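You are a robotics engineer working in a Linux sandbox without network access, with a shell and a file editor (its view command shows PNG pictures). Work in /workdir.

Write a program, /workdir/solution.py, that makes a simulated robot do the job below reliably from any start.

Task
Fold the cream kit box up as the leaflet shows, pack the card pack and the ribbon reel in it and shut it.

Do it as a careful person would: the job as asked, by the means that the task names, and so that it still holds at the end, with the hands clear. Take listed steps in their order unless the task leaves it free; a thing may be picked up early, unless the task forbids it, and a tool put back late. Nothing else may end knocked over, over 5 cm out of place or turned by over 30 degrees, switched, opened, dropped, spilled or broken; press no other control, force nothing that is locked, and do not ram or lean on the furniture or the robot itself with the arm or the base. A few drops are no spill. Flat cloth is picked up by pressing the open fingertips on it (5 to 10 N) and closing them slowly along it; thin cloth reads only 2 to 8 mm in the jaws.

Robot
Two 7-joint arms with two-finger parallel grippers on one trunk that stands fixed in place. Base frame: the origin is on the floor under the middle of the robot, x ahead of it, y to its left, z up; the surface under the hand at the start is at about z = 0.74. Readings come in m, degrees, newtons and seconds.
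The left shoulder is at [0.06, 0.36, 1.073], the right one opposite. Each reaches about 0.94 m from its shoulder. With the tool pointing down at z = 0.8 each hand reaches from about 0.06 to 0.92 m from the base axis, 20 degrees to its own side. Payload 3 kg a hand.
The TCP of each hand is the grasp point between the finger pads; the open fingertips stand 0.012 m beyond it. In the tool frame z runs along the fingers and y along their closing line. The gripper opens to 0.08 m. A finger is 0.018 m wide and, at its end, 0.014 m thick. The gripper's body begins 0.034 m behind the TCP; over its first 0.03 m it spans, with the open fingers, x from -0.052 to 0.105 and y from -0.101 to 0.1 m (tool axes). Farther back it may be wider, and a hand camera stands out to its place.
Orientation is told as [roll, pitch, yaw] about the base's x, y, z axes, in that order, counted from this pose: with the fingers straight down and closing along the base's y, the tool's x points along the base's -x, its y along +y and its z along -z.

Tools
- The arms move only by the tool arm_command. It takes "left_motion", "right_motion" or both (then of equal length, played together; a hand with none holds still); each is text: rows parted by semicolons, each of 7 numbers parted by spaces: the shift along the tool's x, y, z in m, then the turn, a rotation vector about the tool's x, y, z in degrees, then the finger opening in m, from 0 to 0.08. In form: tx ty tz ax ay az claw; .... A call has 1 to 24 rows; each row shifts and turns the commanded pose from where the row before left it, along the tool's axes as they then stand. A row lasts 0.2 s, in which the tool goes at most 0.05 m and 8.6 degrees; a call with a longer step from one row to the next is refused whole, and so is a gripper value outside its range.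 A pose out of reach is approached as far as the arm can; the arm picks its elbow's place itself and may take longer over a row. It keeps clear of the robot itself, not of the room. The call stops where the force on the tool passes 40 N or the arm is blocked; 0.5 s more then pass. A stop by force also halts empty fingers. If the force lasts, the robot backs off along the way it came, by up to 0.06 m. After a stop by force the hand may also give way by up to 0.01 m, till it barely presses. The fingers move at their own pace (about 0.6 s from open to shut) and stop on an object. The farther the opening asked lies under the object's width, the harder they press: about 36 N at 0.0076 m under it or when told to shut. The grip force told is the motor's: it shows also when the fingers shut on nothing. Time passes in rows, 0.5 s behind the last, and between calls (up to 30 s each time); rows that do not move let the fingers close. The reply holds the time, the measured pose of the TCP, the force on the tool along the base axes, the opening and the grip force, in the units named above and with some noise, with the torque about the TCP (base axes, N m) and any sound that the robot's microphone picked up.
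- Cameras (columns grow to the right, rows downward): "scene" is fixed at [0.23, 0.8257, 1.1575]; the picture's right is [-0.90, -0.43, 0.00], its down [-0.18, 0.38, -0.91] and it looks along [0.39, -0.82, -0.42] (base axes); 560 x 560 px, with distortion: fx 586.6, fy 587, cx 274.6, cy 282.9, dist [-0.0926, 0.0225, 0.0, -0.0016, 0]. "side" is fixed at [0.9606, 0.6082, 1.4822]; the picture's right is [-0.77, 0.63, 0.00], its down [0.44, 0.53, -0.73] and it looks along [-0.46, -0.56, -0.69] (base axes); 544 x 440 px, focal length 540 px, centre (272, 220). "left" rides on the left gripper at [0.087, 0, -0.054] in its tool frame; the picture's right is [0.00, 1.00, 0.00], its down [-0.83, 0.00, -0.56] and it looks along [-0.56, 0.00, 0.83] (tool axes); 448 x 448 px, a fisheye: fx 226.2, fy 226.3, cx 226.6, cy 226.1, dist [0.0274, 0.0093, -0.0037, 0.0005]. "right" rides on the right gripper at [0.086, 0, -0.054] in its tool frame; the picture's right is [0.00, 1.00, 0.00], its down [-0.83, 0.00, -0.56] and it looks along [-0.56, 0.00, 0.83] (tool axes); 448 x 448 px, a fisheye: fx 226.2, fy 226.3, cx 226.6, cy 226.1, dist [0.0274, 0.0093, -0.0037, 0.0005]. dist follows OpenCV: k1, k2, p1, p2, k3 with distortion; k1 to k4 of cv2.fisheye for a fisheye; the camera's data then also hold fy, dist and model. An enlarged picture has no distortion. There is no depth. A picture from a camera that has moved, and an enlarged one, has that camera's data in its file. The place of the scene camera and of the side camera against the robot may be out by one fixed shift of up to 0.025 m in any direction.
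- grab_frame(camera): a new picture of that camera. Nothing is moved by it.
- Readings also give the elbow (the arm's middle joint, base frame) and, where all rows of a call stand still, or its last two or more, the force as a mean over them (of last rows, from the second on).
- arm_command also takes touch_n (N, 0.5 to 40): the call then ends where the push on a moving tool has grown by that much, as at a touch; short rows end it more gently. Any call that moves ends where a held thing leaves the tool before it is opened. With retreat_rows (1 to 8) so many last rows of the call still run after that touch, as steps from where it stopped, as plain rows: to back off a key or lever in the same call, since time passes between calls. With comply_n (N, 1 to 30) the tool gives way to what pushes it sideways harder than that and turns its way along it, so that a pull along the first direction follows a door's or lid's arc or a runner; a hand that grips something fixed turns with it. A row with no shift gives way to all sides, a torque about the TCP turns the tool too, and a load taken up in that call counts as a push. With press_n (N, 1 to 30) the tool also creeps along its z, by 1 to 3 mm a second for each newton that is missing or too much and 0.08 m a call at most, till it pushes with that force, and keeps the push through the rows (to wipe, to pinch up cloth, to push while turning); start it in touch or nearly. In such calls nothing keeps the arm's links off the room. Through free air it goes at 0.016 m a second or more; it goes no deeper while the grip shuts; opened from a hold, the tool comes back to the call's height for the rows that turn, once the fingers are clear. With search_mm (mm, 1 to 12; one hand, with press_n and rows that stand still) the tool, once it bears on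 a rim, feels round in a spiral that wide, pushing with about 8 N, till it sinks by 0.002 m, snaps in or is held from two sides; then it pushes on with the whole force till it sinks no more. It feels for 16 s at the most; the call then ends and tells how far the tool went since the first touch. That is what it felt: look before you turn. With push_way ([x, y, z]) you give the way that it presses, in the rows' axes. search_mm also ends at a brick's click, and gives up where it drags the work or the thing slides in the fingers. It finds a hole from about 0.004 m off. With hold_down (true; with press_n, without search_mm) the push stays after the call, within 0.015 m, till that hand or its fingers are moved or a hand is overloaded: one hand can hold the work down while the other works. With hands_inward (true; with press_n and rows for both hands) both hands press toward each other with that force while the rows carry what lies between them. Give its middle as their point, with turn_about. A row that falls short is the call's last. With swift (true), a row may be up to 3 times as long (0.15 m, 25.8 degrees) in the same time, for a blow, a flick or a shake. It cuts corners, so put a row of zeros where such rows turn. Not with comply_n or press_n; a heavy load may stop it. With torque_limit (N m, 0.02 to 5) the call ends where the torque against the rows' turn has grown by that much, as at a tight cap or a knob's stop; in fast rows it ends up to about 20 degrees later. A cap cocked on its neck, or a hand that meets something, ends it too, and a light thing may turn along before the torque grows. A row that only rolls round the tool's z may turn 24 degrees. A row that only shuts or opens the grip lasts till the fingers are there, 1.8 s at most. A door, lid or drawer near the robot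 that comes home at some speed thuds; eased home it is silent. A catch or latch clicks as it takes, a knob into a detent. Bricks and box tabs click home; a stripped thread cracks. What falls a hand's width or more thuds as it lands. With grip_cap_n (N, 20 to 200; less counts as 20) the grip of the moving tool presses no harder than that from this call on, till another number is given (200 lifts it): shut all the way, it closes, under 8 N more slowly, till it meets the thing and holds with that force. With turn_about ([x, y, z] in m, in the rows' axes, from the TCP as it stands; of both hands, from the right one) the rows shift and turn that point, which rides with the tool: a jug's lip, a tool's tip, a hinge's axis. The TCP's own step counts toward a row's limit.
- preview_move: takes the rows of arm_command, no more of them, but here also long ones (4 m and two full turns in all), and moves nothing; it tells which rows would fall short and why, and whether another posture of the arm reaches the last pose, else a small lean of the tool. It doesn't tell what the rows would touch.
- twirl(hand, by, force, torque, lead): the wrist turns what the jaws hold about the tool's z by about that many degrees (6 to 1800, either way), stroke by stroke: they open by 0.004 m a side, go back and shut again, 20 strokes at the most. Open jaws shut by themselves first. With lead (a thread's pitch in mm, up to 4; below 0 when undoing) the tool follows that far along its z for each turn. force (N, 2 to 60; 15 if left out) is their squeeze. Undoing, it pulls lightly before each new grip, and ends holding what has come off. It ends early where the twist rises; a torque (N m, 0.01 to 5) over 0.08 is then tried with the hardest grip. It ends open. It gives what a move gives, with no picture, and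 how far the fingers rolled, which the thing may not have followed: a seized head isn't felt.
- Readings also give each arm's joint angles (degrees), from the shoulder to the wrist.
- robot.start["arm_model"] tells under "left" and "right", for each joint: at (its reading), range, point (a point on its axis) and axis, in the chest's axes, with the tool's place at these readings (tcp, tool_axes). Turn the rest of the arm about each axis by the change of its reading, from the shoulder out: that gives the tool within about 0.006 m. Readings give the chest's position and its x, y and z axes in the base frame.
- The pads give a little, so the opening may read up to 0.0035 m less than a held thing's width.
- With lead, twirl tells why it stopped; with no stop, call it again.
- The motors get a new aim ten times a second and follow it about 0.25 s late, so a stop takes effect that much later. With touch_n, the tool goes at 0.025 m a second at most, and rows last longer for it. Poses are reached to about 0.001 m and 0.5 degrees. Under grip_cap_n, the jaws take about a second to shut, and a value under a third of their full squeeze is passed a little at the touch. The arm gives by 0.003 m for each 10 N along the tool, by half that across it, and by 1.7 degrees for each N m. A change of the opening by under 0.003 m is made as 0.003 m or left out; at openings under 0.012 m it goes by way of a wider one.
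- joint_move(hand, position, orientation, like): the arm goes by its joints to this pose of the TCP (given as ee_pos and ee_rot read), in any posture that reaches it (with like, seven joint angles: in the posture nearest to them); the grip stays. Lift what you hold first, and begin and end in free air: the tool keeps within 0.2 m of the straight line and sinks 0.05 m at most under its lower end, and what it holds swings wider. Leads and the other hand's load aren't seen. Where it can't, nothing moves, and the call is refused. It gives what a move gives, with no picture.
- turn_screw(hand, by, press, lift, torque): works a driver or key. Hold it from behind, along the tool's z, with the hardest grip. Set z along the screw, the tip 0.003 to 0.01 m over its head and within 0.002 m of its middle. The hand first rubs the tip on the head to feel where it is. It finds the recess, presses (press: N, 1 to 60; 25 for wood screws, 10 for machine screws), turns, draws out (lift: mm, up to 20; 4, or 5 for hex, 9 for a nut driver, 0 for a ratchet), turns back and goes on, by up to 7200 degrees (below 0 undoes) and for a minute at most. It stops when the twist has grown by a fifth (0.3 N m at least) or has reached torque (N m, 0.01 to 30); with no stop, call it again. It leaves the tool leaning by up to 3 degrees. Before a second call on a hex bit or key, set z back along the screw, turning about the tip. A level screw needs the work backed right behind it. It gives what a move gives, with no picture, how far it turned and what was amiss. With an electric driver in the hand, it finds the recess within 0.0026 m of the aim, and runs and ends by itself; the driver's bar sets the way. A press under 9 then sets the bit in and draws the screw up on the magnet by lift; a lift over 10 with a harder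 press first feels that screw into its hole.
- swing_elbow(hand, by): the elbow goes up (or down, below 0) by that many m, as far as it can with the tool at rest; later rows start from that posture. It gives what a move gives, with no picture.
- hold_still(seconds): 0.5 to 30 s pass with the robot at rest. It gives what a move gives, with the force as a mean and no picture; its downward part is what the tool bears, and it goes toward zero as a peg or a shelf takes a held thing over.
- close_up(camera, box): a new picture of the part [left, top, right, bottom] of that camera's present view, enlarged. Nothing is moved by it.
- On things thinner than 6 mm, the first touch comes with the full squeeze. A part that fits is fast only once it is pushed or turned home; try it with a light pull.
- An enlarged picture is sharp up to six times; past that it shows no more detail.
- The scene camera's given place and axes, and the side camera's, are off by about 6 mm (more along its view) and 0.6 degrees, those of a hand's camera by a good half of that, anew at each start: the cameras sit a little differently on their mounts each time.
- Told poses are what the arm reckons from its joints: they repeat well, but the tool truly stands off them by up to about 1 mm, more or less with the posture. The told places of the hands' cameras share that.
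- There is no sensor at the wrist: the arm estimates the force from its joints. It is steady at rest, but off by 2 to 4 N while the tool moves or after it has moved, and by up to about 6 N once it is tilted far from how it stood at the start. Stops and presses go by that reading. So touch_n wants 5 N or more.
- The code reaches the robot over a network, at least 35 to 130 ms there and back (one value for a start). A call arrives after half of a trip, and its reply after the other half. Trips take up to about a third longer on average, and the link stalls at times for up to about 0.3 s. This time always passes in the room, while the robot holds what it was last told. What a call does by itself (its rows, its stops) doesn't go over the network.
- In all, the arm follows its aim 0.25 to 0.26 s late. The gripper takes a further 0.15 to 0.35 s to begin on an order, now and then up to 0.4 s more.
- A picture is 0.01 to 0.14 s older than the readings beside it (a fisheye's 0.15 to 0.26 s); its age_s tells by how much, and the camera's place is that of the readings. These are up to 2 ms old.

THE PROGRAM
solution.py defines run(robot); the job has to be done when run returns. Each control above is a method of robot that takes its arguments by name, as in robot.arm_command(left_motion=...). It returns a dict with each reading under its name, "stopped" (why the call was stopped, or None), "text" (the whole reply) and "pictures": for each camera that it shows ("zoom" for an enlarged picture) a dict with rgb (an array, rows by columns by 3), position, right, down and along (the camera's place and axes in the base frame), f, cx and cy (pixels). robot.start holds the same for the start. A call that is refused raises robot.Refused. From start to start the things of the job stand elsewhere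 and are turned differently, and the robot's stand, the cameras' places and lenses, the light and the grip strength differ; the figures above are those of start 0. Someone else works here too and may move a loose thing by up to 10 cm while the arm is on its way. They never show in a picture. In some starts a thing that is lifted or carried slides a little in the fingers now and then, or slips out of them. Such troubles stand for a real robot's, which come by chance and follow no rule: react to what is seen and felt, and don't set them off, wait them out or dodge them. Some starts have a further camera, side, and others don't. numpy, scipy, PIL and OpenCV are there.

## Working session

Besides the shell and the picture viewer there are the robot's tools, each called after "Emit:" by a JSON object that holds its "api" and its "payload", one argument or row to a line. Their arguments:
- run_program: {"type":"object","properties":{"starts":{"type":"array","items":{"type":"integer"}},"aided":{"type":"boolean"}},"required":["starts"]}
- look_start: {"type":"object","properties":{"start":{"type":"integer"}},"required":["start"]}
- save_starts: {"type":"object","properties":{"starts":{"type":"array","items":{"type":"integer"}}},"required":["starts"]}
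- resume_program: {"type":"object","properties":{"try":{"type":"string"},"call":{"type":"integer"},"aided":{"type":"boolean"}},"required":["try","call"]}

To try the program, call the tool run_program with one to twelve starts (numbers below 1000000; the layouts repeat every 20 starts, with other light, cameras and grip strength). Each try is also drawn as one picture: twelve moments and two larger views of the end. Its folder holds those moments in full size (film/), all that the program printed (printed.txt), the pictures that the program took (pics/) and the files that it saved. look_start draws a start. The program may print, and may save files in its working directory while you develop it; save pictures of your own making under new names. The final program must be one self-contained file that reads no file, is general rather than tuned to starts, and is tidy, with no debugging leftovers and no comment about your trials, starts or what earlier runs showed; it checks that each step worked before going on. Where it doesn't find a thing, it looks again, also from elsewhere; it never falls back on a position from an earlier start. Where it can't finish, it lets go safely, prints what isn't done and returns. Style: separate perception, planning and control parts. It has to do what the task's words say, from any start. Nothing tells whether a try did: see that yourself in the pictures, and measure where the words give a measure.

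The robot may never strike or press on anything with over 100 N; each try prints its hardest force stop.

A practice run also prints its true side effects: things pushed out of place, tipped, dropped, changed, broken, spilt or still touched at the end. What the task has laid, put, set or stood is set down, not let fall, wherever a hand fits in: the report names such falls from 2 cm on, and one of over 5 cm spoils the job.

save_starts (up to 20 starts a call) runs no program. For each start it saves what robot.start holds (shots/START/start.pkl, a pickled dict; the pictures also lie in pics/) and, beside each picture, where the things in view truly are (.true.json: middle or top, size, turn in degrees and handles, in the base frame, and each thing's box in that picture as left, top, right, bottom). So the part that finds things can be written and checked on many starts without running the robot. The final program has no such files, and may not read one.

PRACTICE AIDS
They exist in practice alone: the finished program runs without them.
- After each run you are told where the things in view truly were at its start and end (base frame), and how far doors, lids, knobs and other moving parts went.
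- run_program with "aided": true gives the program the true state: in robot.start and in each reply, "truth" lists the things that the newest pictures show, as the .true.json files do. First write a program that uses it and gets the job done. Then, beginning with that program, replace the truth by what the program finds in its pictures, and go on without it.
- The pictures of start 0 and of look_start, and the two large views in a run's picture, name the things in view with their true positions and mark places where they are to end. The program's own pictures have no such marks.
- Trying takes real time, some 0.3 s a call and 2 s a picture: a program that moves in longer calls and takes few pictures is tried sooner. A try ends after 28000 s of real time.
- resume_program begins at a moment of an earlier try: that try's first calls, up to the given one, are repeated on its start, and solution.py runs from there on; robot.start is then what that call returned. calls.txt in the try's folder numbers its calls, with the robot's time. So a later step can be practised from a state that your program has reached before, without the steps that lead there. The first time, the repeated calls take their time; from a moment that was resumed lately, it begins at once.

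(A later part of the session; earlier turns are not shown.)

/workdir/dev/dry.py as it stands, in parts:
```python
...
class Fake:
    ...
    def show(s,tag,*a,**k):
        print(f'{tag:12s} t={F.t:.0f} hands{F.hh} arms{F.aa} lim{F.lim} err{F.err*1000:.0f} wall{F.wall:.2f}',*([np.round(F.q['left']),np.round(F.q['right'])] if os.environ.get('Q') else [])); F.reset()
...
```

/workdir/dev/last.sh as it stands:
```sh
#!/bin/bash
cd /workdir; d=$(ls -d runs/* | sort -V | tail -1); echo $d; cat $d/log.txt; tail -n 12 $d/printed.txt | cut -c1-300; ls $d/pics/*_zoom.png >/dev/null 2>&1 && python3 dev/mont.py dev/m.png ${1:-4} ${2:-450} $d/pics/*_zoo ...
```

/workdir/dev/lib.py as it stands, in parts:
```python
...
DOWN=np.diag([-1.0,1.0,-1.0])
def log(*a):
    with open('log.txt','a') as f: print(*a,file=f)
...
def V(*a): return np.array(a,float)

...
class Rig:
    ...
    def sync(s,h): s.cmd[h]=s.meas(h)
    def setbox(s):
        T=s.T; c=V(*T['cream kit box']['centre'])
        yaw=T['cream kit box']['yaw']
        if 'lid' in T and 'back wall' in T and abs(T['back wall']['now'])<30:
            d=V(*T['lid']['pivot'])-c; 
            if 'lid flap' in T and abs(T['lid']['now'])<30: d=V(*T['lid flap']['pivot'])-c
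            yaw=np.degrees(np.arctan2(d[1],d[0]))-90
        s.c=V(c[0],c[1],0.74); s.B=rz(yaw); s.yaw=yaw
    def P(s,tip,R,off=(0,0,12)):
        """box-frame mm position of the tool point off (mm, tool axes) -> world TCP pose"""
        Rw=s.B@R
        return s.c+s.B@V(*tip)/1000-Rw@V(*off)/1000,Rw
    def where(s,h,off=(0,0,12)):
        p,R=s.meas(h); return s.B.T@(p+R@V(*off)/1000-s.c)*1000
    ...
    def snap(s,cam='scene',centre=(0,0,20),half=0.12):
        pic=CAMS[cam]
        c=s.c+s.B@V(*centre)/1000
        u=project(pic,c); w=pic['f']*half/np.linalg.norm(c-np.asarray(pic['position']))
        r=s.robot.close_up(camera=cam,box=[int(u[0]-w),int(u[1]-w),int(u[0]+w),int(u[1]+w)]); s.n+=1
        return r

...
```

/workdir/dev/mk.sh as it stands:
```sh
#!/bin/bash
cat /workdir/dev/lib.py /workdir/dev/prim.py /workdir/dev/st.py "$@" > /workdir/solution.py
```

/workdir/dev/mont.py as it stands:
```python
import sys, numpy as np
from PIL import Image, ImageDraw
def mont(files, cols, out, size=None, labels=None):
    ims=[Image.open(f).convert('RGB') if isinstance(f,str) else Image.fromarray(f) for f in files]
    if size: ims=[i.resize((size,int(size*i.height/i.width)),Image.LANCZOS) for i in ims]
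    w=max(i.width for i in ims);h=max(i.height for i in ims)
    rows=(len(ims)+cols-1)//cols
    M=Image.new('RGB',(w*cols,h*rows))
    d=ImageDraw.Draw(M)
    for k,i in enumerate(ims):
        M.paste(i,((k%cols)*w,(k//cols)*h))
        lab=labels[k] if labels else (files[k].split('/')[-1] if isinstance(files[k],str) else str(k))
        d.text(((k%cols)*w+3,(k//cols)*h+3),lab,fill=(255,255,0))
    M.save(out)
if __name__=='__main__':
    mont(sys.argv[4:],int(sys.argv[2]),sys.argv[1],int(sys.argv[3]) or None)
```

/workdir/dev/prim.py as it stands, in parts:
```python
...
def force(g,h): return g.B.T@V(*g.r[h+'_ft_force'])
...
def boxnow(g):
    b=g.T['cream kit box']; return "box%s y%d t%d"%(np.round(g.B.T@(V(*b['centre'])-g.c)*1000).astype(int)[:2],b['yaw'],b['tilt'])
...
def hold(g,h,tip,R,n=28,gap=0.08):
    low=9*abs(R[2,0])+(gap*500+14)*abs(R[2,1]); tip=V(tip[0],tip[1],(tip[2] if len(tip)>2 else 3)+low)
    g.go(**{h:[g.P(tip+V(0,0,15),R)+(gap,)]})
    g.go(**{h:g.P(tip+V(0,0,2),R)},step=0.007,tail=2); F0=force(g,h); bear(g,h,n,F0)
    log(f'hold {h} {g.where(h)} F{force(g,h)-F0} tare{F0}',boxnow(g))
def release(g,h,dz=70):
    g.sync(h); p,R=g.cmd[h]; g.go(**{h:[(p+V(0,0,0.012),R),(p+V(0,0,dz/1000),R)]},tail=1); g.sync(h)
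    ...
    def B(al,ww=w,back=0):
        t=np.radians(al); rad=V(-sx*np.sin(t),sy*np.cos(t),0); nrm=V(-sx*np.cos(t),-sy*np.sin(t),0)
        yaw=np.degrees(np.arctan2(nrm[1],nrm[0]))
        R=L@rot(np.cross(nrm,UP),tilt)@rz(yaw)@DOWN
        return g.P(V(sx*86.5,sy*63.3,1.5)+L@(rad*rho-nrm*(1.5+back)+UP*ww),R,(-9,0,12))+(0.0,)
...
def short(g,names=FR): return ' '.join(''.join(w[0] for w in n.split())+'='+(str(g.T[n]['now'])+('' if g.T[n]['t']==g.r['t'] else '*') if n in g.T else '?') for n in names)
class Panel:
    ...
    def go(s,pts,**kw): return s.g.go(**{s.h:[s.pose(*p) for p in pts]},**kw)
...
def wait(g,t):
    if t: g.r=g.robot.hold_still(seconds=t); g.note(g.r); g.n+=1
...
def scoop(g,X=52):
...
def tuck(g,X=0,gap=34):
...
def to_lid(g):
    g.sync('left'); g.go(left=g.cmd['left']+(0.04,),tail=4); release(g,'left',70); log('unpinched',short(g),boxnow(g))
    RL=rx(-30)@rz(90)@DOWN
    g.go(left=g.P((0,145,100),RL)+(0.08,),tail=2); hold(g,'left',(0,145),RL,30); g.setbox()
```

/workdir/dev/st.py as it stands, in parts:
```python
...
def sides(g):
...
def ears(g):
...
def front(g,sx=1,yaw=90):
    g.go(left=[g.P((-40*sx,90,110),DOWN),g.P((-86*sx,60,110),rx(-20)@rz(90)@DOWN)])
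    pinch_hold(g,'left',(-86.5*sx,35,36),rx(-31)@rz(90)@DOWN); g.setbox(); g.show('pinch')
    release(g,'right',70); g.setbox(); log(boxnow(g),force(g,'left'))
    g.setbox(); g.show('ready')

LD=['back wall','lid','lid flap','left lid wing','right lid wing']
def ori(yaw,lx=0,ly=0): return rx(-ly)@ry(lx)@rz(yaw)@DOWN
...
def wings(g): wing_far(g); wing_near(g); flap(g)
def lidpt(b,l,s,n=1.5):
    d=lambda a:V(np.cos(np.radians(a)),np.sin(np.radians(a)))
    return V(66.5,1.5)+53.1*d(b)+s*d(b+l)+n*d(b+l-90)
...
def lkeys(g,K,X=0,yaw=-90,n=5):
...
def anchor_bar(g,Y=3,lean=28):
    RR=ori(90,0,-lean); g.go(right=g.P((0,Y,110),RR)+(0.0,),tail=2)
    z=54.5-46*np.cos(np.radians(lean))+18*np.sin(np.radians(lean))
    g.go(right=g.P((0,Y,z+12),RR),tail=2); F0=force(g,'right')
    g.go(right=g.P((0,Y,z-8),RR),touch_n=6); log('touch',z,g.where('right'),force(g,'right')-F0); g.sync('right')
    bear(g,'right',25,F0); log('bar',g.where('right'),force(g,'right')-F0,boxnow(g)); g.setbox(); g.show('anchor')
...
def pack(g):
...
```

Emit:
{"api": "resume_program", "payload": {
  "try": "040_start16",
  "call": 259,
  "aided": true
}}

```text
start 16: the program ran to its end; ended at 627 s after 15 calls; force stops 1, the hardest at 44 N; side effects: kitbox roll is still touched; kitbox lid is still touched; kitbox flap is still touched; picture: runs/044_start16/film.png
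truly, at the start (base frame, m): cream kit box middle [0.537, 0.017, 0.741], turned 4.0 degrees; card pack middle [0.539, -0.259, 0.756], turned -85.0 degrees; cream kit box inside top [0.536, 0.019, 0.743], turned 4.0 degrees; ribbon reel middle [0.669, -0.255, 0.756], turned -88.0 degrees; cream kit box right back ear middle [0.643, 0.117, 0.741], turned to 0.0 degrees (shut 90.0, open 0.0); cream kit box right lid wing middle [0.625, 0.208, 0.741], turned to 0.0 degrees (shut 90.0, open 0.0); cream kit box right side middle [0.649, 0.025, 0.741], turned to -0.0 degrees (shut 90.0, open 0.0); cream kit box back wall middle [0.53, 0.11, 0.741], turned to -0.0 degrees (shut 90.0, open 0.0); cream kit box lid middle [0.524, 0.198, 0.741], turned to -0.0 degrees (shut 90.0, open 0.0); leaflet middle [0.888, -0.013, 0.873], turned -93.0 degrees; cream kit box right front ear middle [0.656, -0.067, 0.741], turned to -0.0 degrees (shut 90.0, open 0.0); cream kit box lid flap middle [0.519, 0.281, 0.741], turned to 0.0 degrees (shut 90.0, open 0.0); goods board middle [0.609, -0.257, 0.744], turned -88.0 degrees; cream kit box left back ear middle [0.417, 0.102, 0.741], turned to 0.0 degrees (shut 90.0, open 0.0); cream kit box front wall middle [0.543, -0.076, 0.741], turned to -0.0 degrees (shut 90.0, open 0.0); cream kit box left lid wing middle [0.423, 0.194, 0.741], turned to 0.0 degrees (shut 90.0, open 0.0)
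truly, at the end (base frame, m): cream kit box middle [0.54, 0.011, 0.741], turned 5.0 degrees; card pack middle [0.563, 0.017, 0.751], turned 5.0 degrees; cream kit box inside top [0.54, 0.013, 0.743], turned 5.0 degrees; ribbon reel middle [0.504, 0.011, 0.751], turned -85.0 degrees; cream kit box lid middle [0.539, 0.028, 0.831], turned to 52.9 degrees (shut 90.0, open 0.0); cream kit box left lid wing middle [0.458, 0.006, 0.817], turned to 87.6 degrees (shut 90.0, open 0.0); cream kit box lid flap middle [0.544, -0.035, 0.851], turned to 87.1 degrees (shut 90.0, open 0.0); cream kit box left side middle [0.453, 0.003, 0.768], turned to 88.7 degrees (shut 90.0, open 0.0); cream kit box left back ear middle [0.477, 0.069, 0.769], turned to 90.0 degrees (shut 90.0, open 0.0); cream kit box back wall middle [0.534, 0.077, 0.768], turned to 90.5 degrees (shut 90.0, open 0.0); cream kit box wall top middle [0.546, -0.052, 0.795], turned to 78.7 degrees (shut 90.0, open 0.0); cream kit box inner wall middle [0.546, -0.048, 0.77], turned to 100.4 degrees (shut 90.0, open 0.0); cream kit box front wall middle [0.546, -0.055, 0.768], turned to 89.8 degrees (shut 90.0, open 0.0); cream kit box right lid wing middle [0.623, 0.021, 0.817], turned to 86.6 degrees (shut 90.0, open 0.0); cream kit box right back ear middle [0.592, 0.079, 0.769], turned to 90.0 degrees (shut 90.0, open 0.0); cream kit box right side middle [0.627, 0.019, 0.768], turned to 88.7 degrees (shut 90.0, open 0.0)
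truly, parts that move: cream kit box right back ear turns from 90 (shut) to 0 (open) degrees: 0 at the start, 0 to 90.2 on the way, 90 at the end; cream kit box right lid wing turns from 90 (shut) to 0 (open) degrees: 0 at the start, 0 to 86.6 on the way, 86.6 at the end; cream kit box right side turns from 90 (shut) to 0 (open) degrees: -0 at the start, -0 to 88.7 on the way, 88.7 at the end; cream kit box back wall turns from 90 (shut) to 0 (open) degrees: -0 at the start, -0 to 90.5 on the way, 90.5 at the end; cream kit box lid turns from 90 (shut) to 0 (open) degrees: -0 at the start, -0 to 52.9 on the way, 52.9 at the end; cream kit box right front ear turns from 90 (shut) to 0 (open) degrees: -0 at the start, -0 to -0 on the way, -0 at the end; cream kit box lid flap turns from 90 (shut) to 0 (open) degrees: 0 at the start, 0 to 87.1 on the way, 87.1 at the end; cream kit box left back ear turns from 90 (shut) to 0 (open) degrees: 0 at the start, 0 to 90.2 on the way, 90 at the end
```

```bash
cd /workdir; dev/last.sh 4 450 | grep -v "^up[0-9]\|^in \|pre \[" | cut -c1-290
```

```text
runs/044_start16
hold right [-107.9  -63.7   54.8] F[-1.7 -1.7 23.2] tare[-1.4  1.7  1.4] box[0 0] y5 t0
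h7         #264 t=611 R [-107.9  -63.7   54.8] e[0. 0. 0.] F[-3.   0.1 24.6] box[0 0 2] y5 t0
[50  8 95] #265 F[-0.8  1.9 -1.1] bw=50.2 l=7.1 lf=81.8 llw=87.6 rlw=83.7 box[0 0] y5 t0
[70 10 90] #266 F[-0.2  0.6 -1.5] bw=69.7 l=9.0 lf=81.8 llw=87.6 rlw=83.7 box[0 0] y5 t0
[90 20 88] #267 F[-2.1  1.8  0.5] bw=90.5 l=17.8 lf=81.8 llw=87.6 rlw=83.7 box[1 0] y5 t1
[90 36 80] #268 F[-1.1  2.2  2.1] bw=90.5 l=34.5 lf=81.8 llw=87.6 rlw=83.7 box[1 0] y5 t0
[90 49 70] #269 F[0.8 0.6 2. ] bw=90.5 l=47.4 lf=84.4 llw=87.6 rlw=85.5 box[1 0] y5 t0
[90 58 70] #270 F[-5.   9.8 11.4] bw=90.5 l=52.4 lf=84.8 llw=87.6 rlw=86.6 box[1 0] y5 t0
[90 65 70] #271 F[-8.2 21.1 29.3] bw=90.5 l=52.7 lf=84.9 llw=87.6 rlw=86.6 box[ 2 -2] y5 t0
ABORT stopped in row 4 (left hand): the force on the tool passed its limit at 44 N (the readings are from after the stop); the commanded pose is now the measured one [13.3, 21.5, 21.8, 133.2, 10.8, 17.7, -61.8] [-11.5, 26.9, 39.3, 145.2, -28.6, 6.3, -42.7]
abort      #272 t=627 L [-32.2  17.3  94.5] e[ 2.7  7.4 16.7] F[-0.8  1.9  2.2] R [-106.1  -65.5   55.1] e[ 1.6 -2.   0.3] F[ 3.  -1.7  0.1] box[ 3 -3  1] y5 t0
```

```bash
cd /workdir; python3 dev/mont.py dev/m.png 2 700 runs/044*/pics/*zoom.png; ls runs/044*/film
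```

```text
00_601s.png
01_601s.png
02_601s.png
03_601s.png
04_601s.png
05_601s.png
06_627s.png
07_627s.png
08_627s.png
09_627s.png
10_627s.png
11_627s.png
```

View /workdir/dev/m.png

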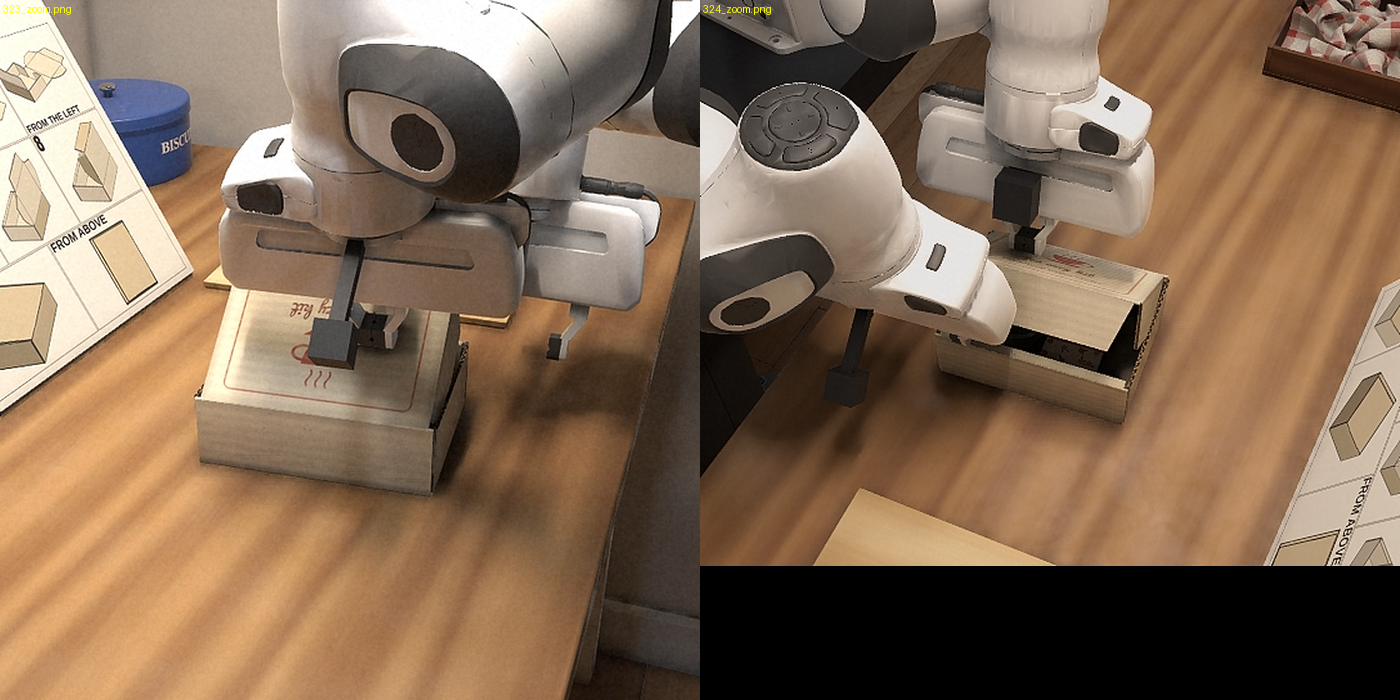

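```bash
cd /workdir; cat > dev/e14.py <<'E'
def flap_press(g):
    release(g,'right',110); g.go(right=g.P((0,0,130),ori(90,0,-10)))
    g.sync('left'); P=lambda Y,z:g.P((45,Y,z),ori(-90,0,4))+(0.0,)
    g.go(left=P(213,17),step=0.005,tail=2); log('flap',short(g,LD),force(g,'left'),g.where('left'))
    for z in (10,7,5):
        g.go(left=P(211,z),step=0.005,tail=2); log('flap',z,short(g,LD),force(g,'left'),g.where('left'))
    wait(g,10); log('flap',short(g,LD),force(g,'left'))
    g.go(left=[P(213,17),P(225,40),P(262,50),P(262,100)],step=0.015,tail=1); log('flap',short(g,LD),boxnow(g)); g.setbox()
def backwall2(g):
    anchor_bar(g)
    def pose(b,l,out=0,z=26):
        c=lidpt(b,l,75+out,-z); return g.P((83,c[0],c[1]),ori(-90,0,20-b-l))
    g.go(left=[pose(0,0,0,90)+(0.03,)],tail=2); g.go(left=pose(0,0),tail=1); g.go(left=pose(0,0)+(0.0,),tail=5)
    log('pinched',g.r['left_finger_gap'],force(g,'left'),short(g,LD))
    b0=0
    for b1 in (10,20,32,48):
        g.go(left=[pose(b,min(4,0.4*b),min(0.5,b/10)) for b in np.linspace(b0,b1,6)[1:]],tail=2); b0=b1
        log(f"b{b1} #{g.n} F{force(g,'left')} {short(g,LD)} {boxnow(g)}")
    wait(g,5)
    g.go(left=[pose(b,1,0) for b in np.linspace(48,19,8)[1:]],tail=2); log(f"down #{g.n} F{force(g,'left')} {short(g,LD)} {boxnow(g)}")
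    g.go(left=g.cmd['left']+(0.03,),tail=4); g.go(left=pose(19,1,0,90),tail=1); log(f"free #{g.n} {short(g,LD)} {boxnow(g)}")
    g.go(left=[g.P((60,290,150),ori(-90,0,10))+(0.0,),g.P((0,290,130),ori(-90,0,25)),g.P((0,260,40),ori(-90,0,35))]); g.show('behind')
    lkeys(g,[(19,0,103,35),(19,0,103,35),(30,2,105,45),(45,3,107,45),(60,4,100,38),(75,4,88,25),(90,6,80,12)]); wait(g,8); g.show('back')
    lkeys(g,[(90,6,80,12),(60,4,95,38),(38,2,103,48)]); g.go(left=g.P((0,260,100),ori(-90,0,48)),tail=1); log(short(g,LD)); g.show('lid up')
def shut2(g):
    RR=ori(90,0,-14); tip=(-107,-69,55)
    g.go(right=g.P((-107,-69,110),RR)+(0.08,),tail=2); hold(g,'right',tip,RR,25); g.setbox(); g.show('h7')
    lkeys(g,[(38,2,103,48),(50,8,95,45),(70,10,90,25),(90,20,88,12),(90,36,80,12),(90,49,70,14),(90,58,70,14),(90,65,70,14),(90,70,70,14),(90,76,70,14),(90,84,70,14)],X=-35)
    g.sync('right'); p,R=g.cmd['right']; g.go(right=[(p+V(0,0,0.010),R),(p+g.B@V(0,-0.04,0.014),R)],step=0.01,tail=1); log('off',short(g,LD),boxnow(g)); g.sync('right')
    g.go(right=[g.P((0,-200,150),ori(90))],tail=1); log('off',short(g,LD),boxnow(g))
    lkeys(g,[(90,84,70,14),(90,89,70,10),(90,93,70,10)],X=-35); wait(g,10); log(short(g,LD),g.r.get('heard'))
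    release(g,'left',100); log(short(g,LD)); wait(g,10); log(short(g,LD)); g.go(left=g.P((0,300,200),ori(-90))); g.show('end')
def run(robot):
    g=Rig(robot); g.setbox(); g.n=207
    for n,c,y in (('card pack',(0.539,-0.259,0.756),-85),('ribbon reel',(0.669,-0.255,0.756),-88)): g.T.setdefault(n,dict(centre=c,yaw=y,t=0))
    flap_press(g); backwall2(g); pack(g); shut2(g)
    g.snap('scene',(0,0,50),0.14); g.snap('side',(0,0,50),0.14)
E
cat > /tmp/pre.py <<'E'
_run=run
def run(robot):
    g=Rig(robot); g.setbox(); sides(g); ears(g); front(g); scoop(g); to_lid(g); tuck(g); wings(g); g.show('pre')
    flap_press(g); g.show('press'); backwall2(g); pack(g); shut2(g)
E
dev/mk.sh dev/e14.py /tmp/pre.py; python3 dev/dry.py 16 | tail -9;  dev/mk.sh dev/e14.py
```

```text
press        t=485 hands(59, 'block', 'block') arms(94, 'w6', 'l7') lim(38, 'l', 4) err0 wall-0.44
anchor       t=492 hands(186, 'block', 'block') arms(213, 'w6', 'block') lim(43, 'r', 6) err0 wall-0.49
behind       t=515 hands(55, 'block', 'block') arms(78, 'pilot', 'l7') lim(30, 'l', 4) err0 wall-0.47
back         t=535 hands(44, 'f-1', 'block') arms(70, 'block', 'l7') lim(34, 'l', 4) err0 wall-0.47
lid up       t=540 hands(74, 'f-1', 'block') arms(132, 'block', 'l7') lim(34, 'l', 4) err0 wall-0.47
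packed       t=557 hands(143, 'f-1', 'block') arms(217, 'block', 'l7') lim(34, 'r', 4) err0 wall-0.49
packed       t=572 hands(106, 'f-1', 'bar') arms(209, 'w6', 'bar') lim(52, 'r', 4) err0 wall-0.49
h7           t=581 hands(131, 'block', 'bar') arms(246, 'w6', 'bar') lim(28, 'r', 4) err0 wall-0.49
end          t=631 hands(33, 'bar', 'block') arms(63, 'block', 'l7') lim(26, 'r', 4) err0 wall-0.51
```

Emit:
{"api": "resume_program", "payload": {
  "try": "038_start16",
  "call": 207,
  "aided": true
}}

```text
start 16: the program ran to its end; ended at 670 s after 79 calls; force stops 0; side effects: none; picture: runs/045_start16/film.png
truly, at the start (base frame, m): cream kit box middle [0.537, 0.017, 0.741], turned 4.0 degrees; card pack middle [0.539, -0.259, 0.756], turned -85.0 degrees; cream kit box inside top [0.536, 0.019, 0.743], turned 4.0 degrees; ribbon reel middle [0.669, -0.255, 0.756], turned -88.0 degrees; cream kit box right back ear middle [0.643, 0.117, 0.741], turned to 0.0 degrees (shut 90.0, open 0.0); cream kit box right lid wing middle [0.625, 0.208, 0.741], turned to 0.0 degrees (shut 90.0, open 0.0); cream kit box right side middle [0.649, 0.025, 0.741], turned to -0.0 degrees (shut 90.0, open 0.0); cream kit box back wall middle [0.53, 0.11, 0.741], turned to -0.0 degrees (shut 90.0, open 0.0); cream kit box lid middle [0.524, 0.198, 0.741], turned to -0.0 degrees (shut 90.0, open 0.0); leaflet middle [0.888, -0.013, 0.873], turned -93.0 degrees; cream kit box right front ear middle [0.656, -0.067, 0.741], turned to -0.0 degrees (shut 90.0, open 0.0); cream kit box lid flap middle [0.519, 0.281, 0.741], turned to 0.0 degrees (shut 90.0, open 0.0); goods board middle [0.609, -0.257, 0.744], turned -88.0 degrees; cream kit box left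 back ear middle [0.417, 0.102, 0.741], turned to 0.0 degrees (shut 90.0, open 0.0); cream kit box front wall middle [0.543, -0.076, 0.741], turned to -0.0 degrees (shut 90.0, open 0.0); cream kit box left lid wing middle [0.423, 0.194, 0.741], turned to 0.0 degrees (shut 90.0, open 0.0)
truly, at the end (base frame, m): cream kit box middle [0.54, 0.008, 0.741], turned 3.0 degrees; card pack middle [0.564, 0.013, 0.751], turned 3.0 degrees; cream kit box inside top [0.54, 0.01, 0.743], turned 3.0 degrees; ribbon reel middle [0.503, 0.011, 0.751], turned -87.0 degrees; cream kit box wall top middle [0.543, -0.055, 0.795], turned to 78.5 degrees (shut 90.0, open 0.0); goods board middle [0.609, -0.257, 0.744], turned -88.0 degrees; cream kit box front wall middle [0.543, -0.059, 0.768], turned to 89.6 degrees (shut 90.0, open 0.0); cream kit box inner wall middle [0.543, -0.052, 0.77], turned to 100.6 degrees (shut 90.0, open 0.0); cream kit box lid middle [0.535, 0.087, 0.842], turned to 57.0 degrees (shut 90.0, open 0.0); cream kit box lid flap middle [0.537, 0.049, 0.888], turned to 103.0 degrees (shut 90.0, open 0.0); cream kit box left side middle [0.453, 0.003, 0.768], turned to 89.7 degrees (shut 90.0, open 0.0); cream kit box right side middle [0.626, 0.013, 0.768], turned to 89.7 degrees (shut 90.0, open 0.0); cream kit box left lid wing middle [0.454, 0.063, 0.838], turned to 87.7 degrees (shut 90.0, open 0.0); cream kit box right lid wing middle [0.618, 0.073, 0.838], turned to 89.3 degrees (shut 90.0, open 0.0); cream kit box back wall middle [0.535, 0.091, 0.762], turned to 51.8 degrees (shut 90.0, open 0.0); cream kit box left back ear middle [0.479, 0.069, 0.768], turned to 87.1 degrees (shut 90.0, open 0.0)
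truly, parts that move: cream kit box right back ear turns from 90 (shut) to 0 (open) degrees: 0 at the start, 0 to 90.1 on the way, 88.5 at the end; cream kit box right lid wing turns from 90 (shut) to 0 (open) degrees: 0 at the start, 0 to 150 on the way, 89.3 at the end; cream kit box right side turns from 90 (shut) to 0 (open) degrees: -0 at the start, -0 to 89.7 on the way, 89.7 at the end; cream kit box back wall turns from 90 (shut) to 0 (open) degrees: -0 at the start, -3.2 to 90.5 on the way, 51.8 at the end; cream kit box lid turns from 90 (shut) to 0 (open) degrees: -0 at the start, -0.3 to 93.3 on the way, 57 at the end; cream kit box right front ear turns from 90 (shut) to 0 (open) degrees: -0 at the start, -0 to -0 on the way, -0 at the end; cream kit box lid flap turns from 90 (shut) to 0 (open) degrees: 0 at the start, 0 to 172 on the way, 103 at the end; cream kit box left back ear turns from 90 (shut) to 0 (open) degrees: 0 at the start, 0 to 90.1 on the way, 87.1 at the end
```

```bash
cd /workdir; dev/last.sh 2 600 | grep -v "^up[0-9]\|^in \|pre \[" | cut -c1-200
```

```text
runs/045_start16
flap bw=-0.0 l=0.0 lf=151.6 llw=87.6 rlw=83.8 [-0.4  1.2  1.1] [ 45.3 213.3  17.3]
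flap 10 bw=-0.0 l=-0.0 lf=164.6 llw=87.6 rlw=83.8 [-1.5  0.2  2.5] [ 45.3 210.9  10.9]
flap 7 bw=-0.0 l=-0.0 lf=170.5 llw=87.6 rlw=83.8 [-0.8 -1.3  1.1] [ 45.3 210.6   7.5]
flap 5 bw=-0.0 l=-0.0 lf=172.0 llw=87.6 rlw=83.8 [-1.2 -0.2  4.4] [ 45.3 211.3   6.8]
flap bw=-0.0 l=-0.0 lf=172.0 llw=87.6 rlw=83.8 [-1.3 -0.2  4.4]
flap bw=0.0 l=-0.0 lf=103.6 llw=87.6* rlw=83.8 box[ -3 -14] y5 t0
   stopped stopped in row 1 (right hand): the force on the tool changed by as muc
touch 22.33489885863539 [-0.   3.3 19.6] [-1.3 -0.4  3. ]
bar [-0.1  2.4 18.5] [ 0.5  3.  27.3] box[0 0] y5 t0
anchor     #220 t=520 R [-0.1  2.4 18.5] e[0. 0. 0.] F[ 2.7  4.3 26. ] box[0 0 1] y5 t0
pinched 0.0026 [-2.   0.7 -0.4] bw=0.0 l=-0.0 lf=103.6 llw=87.6* rlw=89.6
b10 #224 F[-2.4 -0.1 -1.8] bw=9.1 l=4.6 lf=103.6 llw=87.6* rlw=89.5 box[0 0] y5 t0
b20 #225 F[-1.3  0.4 -4.2] bw=19.0 l=4.5 lf=103.6 llw=87.6* rlw=89.6 box[1 0] y4 t0
b32 #226 F[-2.   2.2 -3.5] bw=31.0 l=4.7 lf=103.6 llw=87.6* rlw=89.6 box[1 0] y4 t0
b48 #227 F[-1.8  1.1 -4.1] bw=47.3 l=4.4 lf=103.5 llw=87.6* rlw=89.9 box[1 0] y5 t0
down #229 F[-0.8 -1.7  0. ] bw=18.7 l=1.5 lf=103.5 llw=87.6* rlw=90.1 box[ 1 -1] y4 t0
free #231 bw=18.1 l=-0.0 lf=103.5 llw=87.6* rlw=89.4 box[ 0 -1] y4 t0
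behind     #232 t=546 L [ -0.6 259.7  40.5] e[-0.6 -0.3  0.6] F[ 0.2  0.4 -0.9] box[ 1 -1  1] y4 t0
[ 19   0 103]#233 F[0.  5.1 0. ] bw=18.4 l=-0.3 lf=103.5 llw=87.6 rlw=89.4* box[ 1 -1] y4 t0
[ 30   2 105]#234 F[ 1.5  2.  -1.9] bw=29.3 l=2.4 lf=103.5 llw=87.6 rlw=89.4* box[ 1 -1] y4 t0
[ 45   3 107]#235 F[-1.   2.9  0. ] bw=42.6 l=6.1 lf=103.5 llw=87.6 rlw=89.4* box[ 1 -1] y4 t0
[ 60   4 100]#236 F[ 0.1  2.9 -0.7] bw=56.6 l=8.3 lf=103.5 llw=87.6 rlw=89.4* box[ 1 -1] y4 t0
[75  4 88] #237 F[-0.9  2.7 -0.8] bw=71.8 l=8.3 lf=103.5 llw=87.6 rlw=89.4* box[ 1 -1] y4 t0
[90  6 80] #238 F[-1.2  0.7 -0.3] bw=88.3 l=7.6 lf=103.5 llw=87.6 rlw=89.4* box[ 1 -1] y4 t0
back       #239 t=566 L [ -1.2  68.4 132.1] e[-1.2 -0.  -0.4] F[-1.2  0.7 -0.3] box[ 1 -1  1] y4 t0
[60  4 95] #240 F[ 0.8  2.6 -1. ] bw=60.2 l=2.8 lf=103.5 llw=87.6 rlw=89.4* box[ 1 -1] y4 t0
[ 38   2 103]#241 F[ 0.1  1.5 -0.5] bw=43.8 l=0.7 lf=103.5 llw=87.6 rlw=89.4* box[ 1 -1] y4 t0
bw=43.8 l=0.7 lf=103.5 llw=87.6 rlw=89.4*
lid up     #242 t=572 L [ -0.4 259.6 100.2] e[-0.4 -0.4  0.2] F[-0.5  2.2 -2.2] box[ 1 -1  1] y4 t0
card pack 0.0533 [-0.2 -0.3  0.3]
   stopped stopped in row 1 (right hand): the force on the tool changed by as muc
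down [24.5  3.1  9.2] [-1.5 -1.   2.1]
[24.3  3.3 11. ] box[0 1] y4 t0
packed     #252 t=592 R [ 23.8   1.8 109. ] e[0. 0. 0.] F[-0.4 -2.1 -0.9] box[0 0 1] y4 t0
ribbon reel 0.0504 [-0.1 -0.8  0.3]
   stopped stopped in row 1 (right hand): the force on the tool changed by as muc
down [-35.2   4.   10.6] [-1.2  0.7  1.5]
[-36.8   3.6  11. ] box[0 0] y4 t0
packed     #261 t=608 R [-36.2   3.6 110.3] e[0. 0. 0.] F[-0.4 -0.6 -1.9] box[0 0 1] y4 t0
hold right [-107.   -69.9   53. ] F[-2.1 -0.5 23.8] tare[-0.9  0.6 -0.6] box[0 0] y4 t0
h7         #266 t=617 R [-107.   -69.9   53. ] e[0. 0. 0.] F[-3.   0.1 23.2] box[0 0 2] y4 t0
[50  8 95] #267 F[-0.7  2.1 -0.2] bw=54.0 l=0.7 lf=103.5 llw=87.6 rlw=89.4 box[0 0] y4 t0
[70 10 90] #268 F[-0.2  2.2 -0.9] bw=73.3 l=3.1 lf=103.5 llw=87.6 rlw=89.4 box[0 0] y4 t1
[90 20 88] #269 F[-0.6  3.  -0.5] bw=90.5 l=16.5 lf=103.5 llw=87.6 rlw=89.4 box[ 0 -1] y4 t2
[90 36 80] #270 F[1.2 1.9 0.2] bw=90.5 l=34.5 lf=103.5 llw=87.6 rlw=89.4 box[ 0 -1] y4 t1
[90 49 70] #271 F[-0.7  1.3  0.8] bw=90.5 l=47.7 lf=103.5 llw=87.6 rlw=89.4 box[ 0 -1] y4 t0
[90 58 70] #272 F[0.1 2.1 0.6] bw=90.5 l=57.0 lf=103.5 llw=87.6 rlw=89.4 box[ 1 -1] y4 t0
[90 65 70] #273 F[-0.9  3.1  0. ] bw=90.5 l=64.4 lf=103.5 llw=87.6 rlw=89.4 box[ 1 -1] y4 t0
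[90 70 70] #274 F[-0.3  3.2  0. ] bw=90.5 l=69.2 lf=103.5 llw=87.6 rlw=89.4 box[ 1 -1] y4 t0
[90 76 70] #275 F[0.5 1.2 1.4] bw=90.4 l=75.7 lf=103.4 llw=87.6 rlw=89.4 box[ 1 -1] y4 t0
[90 84 70] #276 F[-0.4  2.9  1.2] bw=90.5 l=86.1 lf=103.2 llw=87.8 rlw=89.4 box[ 1 -1] y4 t0
off bw=90.2 l=87.0 lf=103.2 llw=87.9 rlw=89.4 box[ 1 -1] y4 t0
off bw=90.3 l=87.0 lf=103.2 llw=87.9 rlw=89.4 box[ 1 -1] y4 t0
[90 89 70] #279 F[-2.2  0.8  2. ] bw=90.4 l=91.6 lf=103.1 llw=88.0 rlw=89.4 box[1 0] y4 t0
[90 93 70] #280 F[-3.9  2.6 10.2] bw=90.5 l=93.3 lf=102.4 llw=88.1 rlw=89.4 box[1 0] y4 t0
bw=90.5 l=93.3 lf=103.1 llw=88.1 rlw=89.3 None
bw=71.5 l=56.1 lf=103.0 llw=87.7 rlw=89.3
bw=71.6 l=56.1 lf=103.0 llw=87.7 rlw=89.3
end        #284 t=670 L [  1.8 299.8 201. ] e[ 1.8 -0.2  1. ] F[-1.2 -0.5 -1.3] box[4 5 1] y3 t0
```

```bash
cd /workdir; awk '$2>495 && $2<516' runs/045*/calls.txt; cat > dev/e15.py <<'E'
def run(robot):
    g=Rig(robot); g.setbox(); g.n=214
    g.go(left=g.P((45,300,130),ori(-90,0,10))+(0.0,)); 
    RR=ori(90,-8,-20); g.go(right=g.P((-15,140,120),RR)+(0.04,)); hold(g,'right',(-15,140),RR,28,0.04); g.setbox()
    P=lambda Y,z:g.P((35,Y,z),ori(-90,0,12))+(0.0,)
    def arc(t,r=30): return P(242.7+r*np.cos(np.radians(t))-9*np.sin(np.radians(t)),max(1.5+r*np.sin(np.radians(t)),7))
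    for T in (3,30):
        g.go(left=[P(215,80),P(215,30)],tail=1); log('behind',short(g,LD))
        g.go(left=[arc(t) for t in np.linspace(100,0,11)],tail=2); log('flat',short(g,LD),force(g,'left'))
        wait(g,T); log('flat',T,short(g,LD),force(g,'left'))
        g.go(left=[arc(t) for t in np.linspace(0,110,11)]+[P(215,80)],tail=2); log('free',short(g,LD)); wait(g,10); log('free',short(g,LD))
        g.go(left=[P(300,80),P(300,30),P(238,30)],step=0.02,tail=1); log('in',short(g,LD)); g.go(left=[P(300,30),P(300,80)],tail=1); log('top',short(g,LD))
    release(g,'right',100); g.go(left=g.P((0,300,250),DOWN),right=g.P((0,-300,250),DOWN))
    g.snap('scene',(350,-30,130),0.17)
E
sed -i 's/^def run(robot):/def run(robot):/' dev/e15.py; dev/mk.sh dev/e15.py
```

```text
211 496.2 s arm_command
212 497.4 s arm_command
213 498.5 s arm_command
214 509.1 s hold_still
215 511.9 s arm_command
216 513.4 s arm_command
217 514.8 s arm_command
```

Emit:
{"api": "resume_program", "payload": {
  "try": "045_start16",
  "call": 215,
  "aided": true
}}

```text
start 16: the program crashed; ended at 607 s after 23 calls; force stops 0; side effects: none; picture: runs/046_start16/film.png
truly, at the start (base frame, m): cream kit box middle [0.537, 0.017, 0.741], turned 4.0 degrees; card pack middle [0.539, -0.259, 0.756], turned -85.0 degrees; cream kit box inside top [0.536, 0.019, 0.743], turned 4.0 degrees; ribbon reel middle [0.669, -0.255, 0.756], turned -88.0 degrees; cream kit box right back ear middle [0.643, 0.117, 0.741], turned to 0.0 degrees (shut 90.0, open 0.0); cream kit box right lid wing middle [0.625, 0.208, 0.741], turned to 0.0 degrees (shut 90.0, open 0.0); cream kit box right side middle [0.649, 0.025, 0.741], turned to -0.0 degrees (shut 90.0, open 0.0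); cream kit box back wall middle [0.53, 0.11, 0.741], turned to -0.0 degrees (shut 90.0, open 0.0); cream kit box lid middle [0.524, 0.198, 0.741], turned to -0.0 degrees (shut 90.0, open 0.0); leaflet middle [0.888, -0.013, 0.873], turned -93.0 degrees; cream kit box right front ear middle [0.656, -0.067, 0.741], turned to -0.0 degrees (shut 90.0, open 0.0); cream kit box lid flap middle [0.519, 0.281, 0.741], turned to 0.0 degrees (shut 90.0, open 0.0); goods board middle [0.609, -0.257, 0.744], turned -88.0 degrees; cream kit box left back ear middle [0.417, 0.102, 0.741], turned to 0.0 degrees (shut 90.0, open 0.0); cream kit box front wall middle [0.543, -0.076, 0.741], turned to -0.0 degrees (shut 90.0, open 0.0); cream kit box left lid wing middle [0.423, 0.194, 0.741], turned to 0.0 degrees (shut 90.0, open 0.0)
truly, at the end (base frame, m): cream kit box middle [0.534, 0.003, 0.742], turned 5.0 degrees; card pack middle [0.539, -0.259, 0.756], turned -85.0 degrees; cream kit box inside top [0.533, 0.005, 0.743], turned 5.0 degrees; ribbon reel middle [0.669, -0.255, 0.756], turned -88.0 degrees; cream kit box lid flap middle [0.511, 0.264, 0.752], turned to 28.2 degrees (shut 90.0, open 0.0); goods board middle [0.609, -0.257, 0.744], turned -88.0 degrees; cream kit box right lid wing middle [0.602, 0.194, 0.761], turned to 83.7 degrees (shut 90.0, open 0.0); cream kit box left lid wing middle [0.436, 0.18, 0.761], turned to 87.5 degrees (shut 90.0, open 0.0); cream kit box lid middle [0.518, 0.184, 0.741], turned to 0.0 degrees (shut 90.0, open 0.0); cream kit box wall top middle [0.539, -0.06, 0.795], turned to 78.6 degrees (shut 90.0, open 0.0); cream kit box front wall middle [0.539, -0.063, 0.768], turned to 89.6 degrees (shut 90.0, open 0.0); cream kit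 box back wall middle [0.526, 0.096, 0.742], turned to -0.0 degrees (shut 90.0, open 0.0); cream kit box inner wall middle [0.539, -0.056, 0.77], turned to 100.5 degrees (shut 90.0, open 0.0); cream kit box right back ear middle [0.586, 0.073, 0.769], turned to 85.2 degrees (shut 90.0, open 0.0); cream kit box left back ear middle [0.47, 0.064, 0.769], turned to 85.3 degrees (shut 90.0, open 0.0); cream kit box right front ear middle [0.597, -0.055, 0.769], turned to 89.6 degrees (shut 90.0, open 0.0)
truly, parts that move: cream kit box right back ear turns from 90 (shut) to 0 (open) degrees: 0 at the start, 0 to 85.3 on the way, 85.2 at the end; cream kit box right lid wing turns from 90 (shut) to 0 (open) degrees: 0 at the start, 0 to 83.8 on the way, 83.7 at the end; cream kit box right side turns from 90 (shut) to 0 (open) degrees: -0 at the start, -0 to 88.7 on the way, 88.7 at the end; cream kit box back wall turns from 90 (shut) to 0 (open) degrees: -0 at the start, -0.2 to -0 on the way, -0 at the end; cream kit box lid turns from 90 (shut) to 0 (open) degrees: -0 at the start, -0 to 0.2 on the way, 0 at the end; cream kit box right front ear turns from 90 (shut) to 0 (open) degrees: -0 at the start, -0 to 89.6 on the way, 89.6 at the end; cream kit box lid flap turns from 90 (shut) to 0 (open) degrees: 0 at the start, 0 to 172 on the way, 28.2 at the end; cream kit box left back ear turns from 90 (shut) to 0 (open) degrees: 0 at the start, 0 to 85.4 on the way, 85.3 at the end
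Traceback (most recent call last):
  File "solution.py", line 371, in run
    g.snap('scene',(350,-30,130),0.17)
    ~~~~~~^^^^^^^^^^^^^^^^^^^^^^^^^^^^
  File "solution.py", line 110, in snap
    r=s.robot.close_up(camera=cam,box=[int(u[0]-w),int(u[1]-w),int(u[0]+w),int(u[1]+w)]); s.n+=1
Refused: -9 is not a number from 0 to 560
```

```bash
cd /workdir; dev/last.sh 1 1000 | grep -v "^up[0-9]\|pre \[" | cut -c1-200
```

```text
runs/046_start16
hold right [-16.1 139.2   7.7] F[-4.3 -3.  27.1] tare[1.1 2.  0.9] box[0 0] y5 t0
behind bw=-0.2 l=0.2 lf=103.6 llw=87.6 rlw=83.8
flat bw=-0.2 l=0.2 lf=2.8 llw=87.6 rlw=83.8 [-1.2  0.5 -0.9]
flat 3 bw=-0.2 l=0.2 lf=2.8 llw=87.6 rlw=83.8 [-1.3  0.5 -1. ]
free bw=-0.2 l=0.2 lf=29.3 llw=87.6 rlw=83.8
free bw=-0.2 l=0.2 lf=29.3 llw=87.6 rlw=83.8
in bw=-0.2 l=0.2 lf=29.3 llw=87.6 rlw=83.8
top bw=-0.2 l=0.2 lf=29.3 llw=87.6 rlw=83.8
behind bw=-0.2 l=0.2 lf=29.3 llw=87.6 rlw=83.8
flat bw=-0.2 l=0.2 lf=3.3 llw=87.6 rlw=83.8 [0.8 0.1 1.2]
flat 30 bw=-0.2 l=0.2 lf=3.4 llw=87.6 rlw=83.7 [1.2 0.  1.2]
free bw=-0.2 l=0.2 lf=28.1 llw=87.6 rlw=83.7
free bw=-0.2 l=0.2 lf=28.1 llw=87.6 rlw=83.7
in bw=-0.2 l=0.2 lf=28.1 llw=87.6 rlw=83.7
top bw=-0.2 l=0.2 lf=28.1 llw=87.6 rlw=83.7
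  File "solution.py", line 371, in run
    g.snap('scene',(350,-30,130),0.17)
    ~~~~~~^^^^^^^^^^^^^^^^^^^^^^^^^^^^
  File "solution.py", line 110, in snap
    r=s.robot.close_up(camera=cam,box=[int(u[0]-w),int(u[1]-w),int(u[0]+w),int(u[1]+w)]); s.n+=1
           ~~~~~~~~~~~~^^
Refused: -9 is not a number from 0 to 560
```

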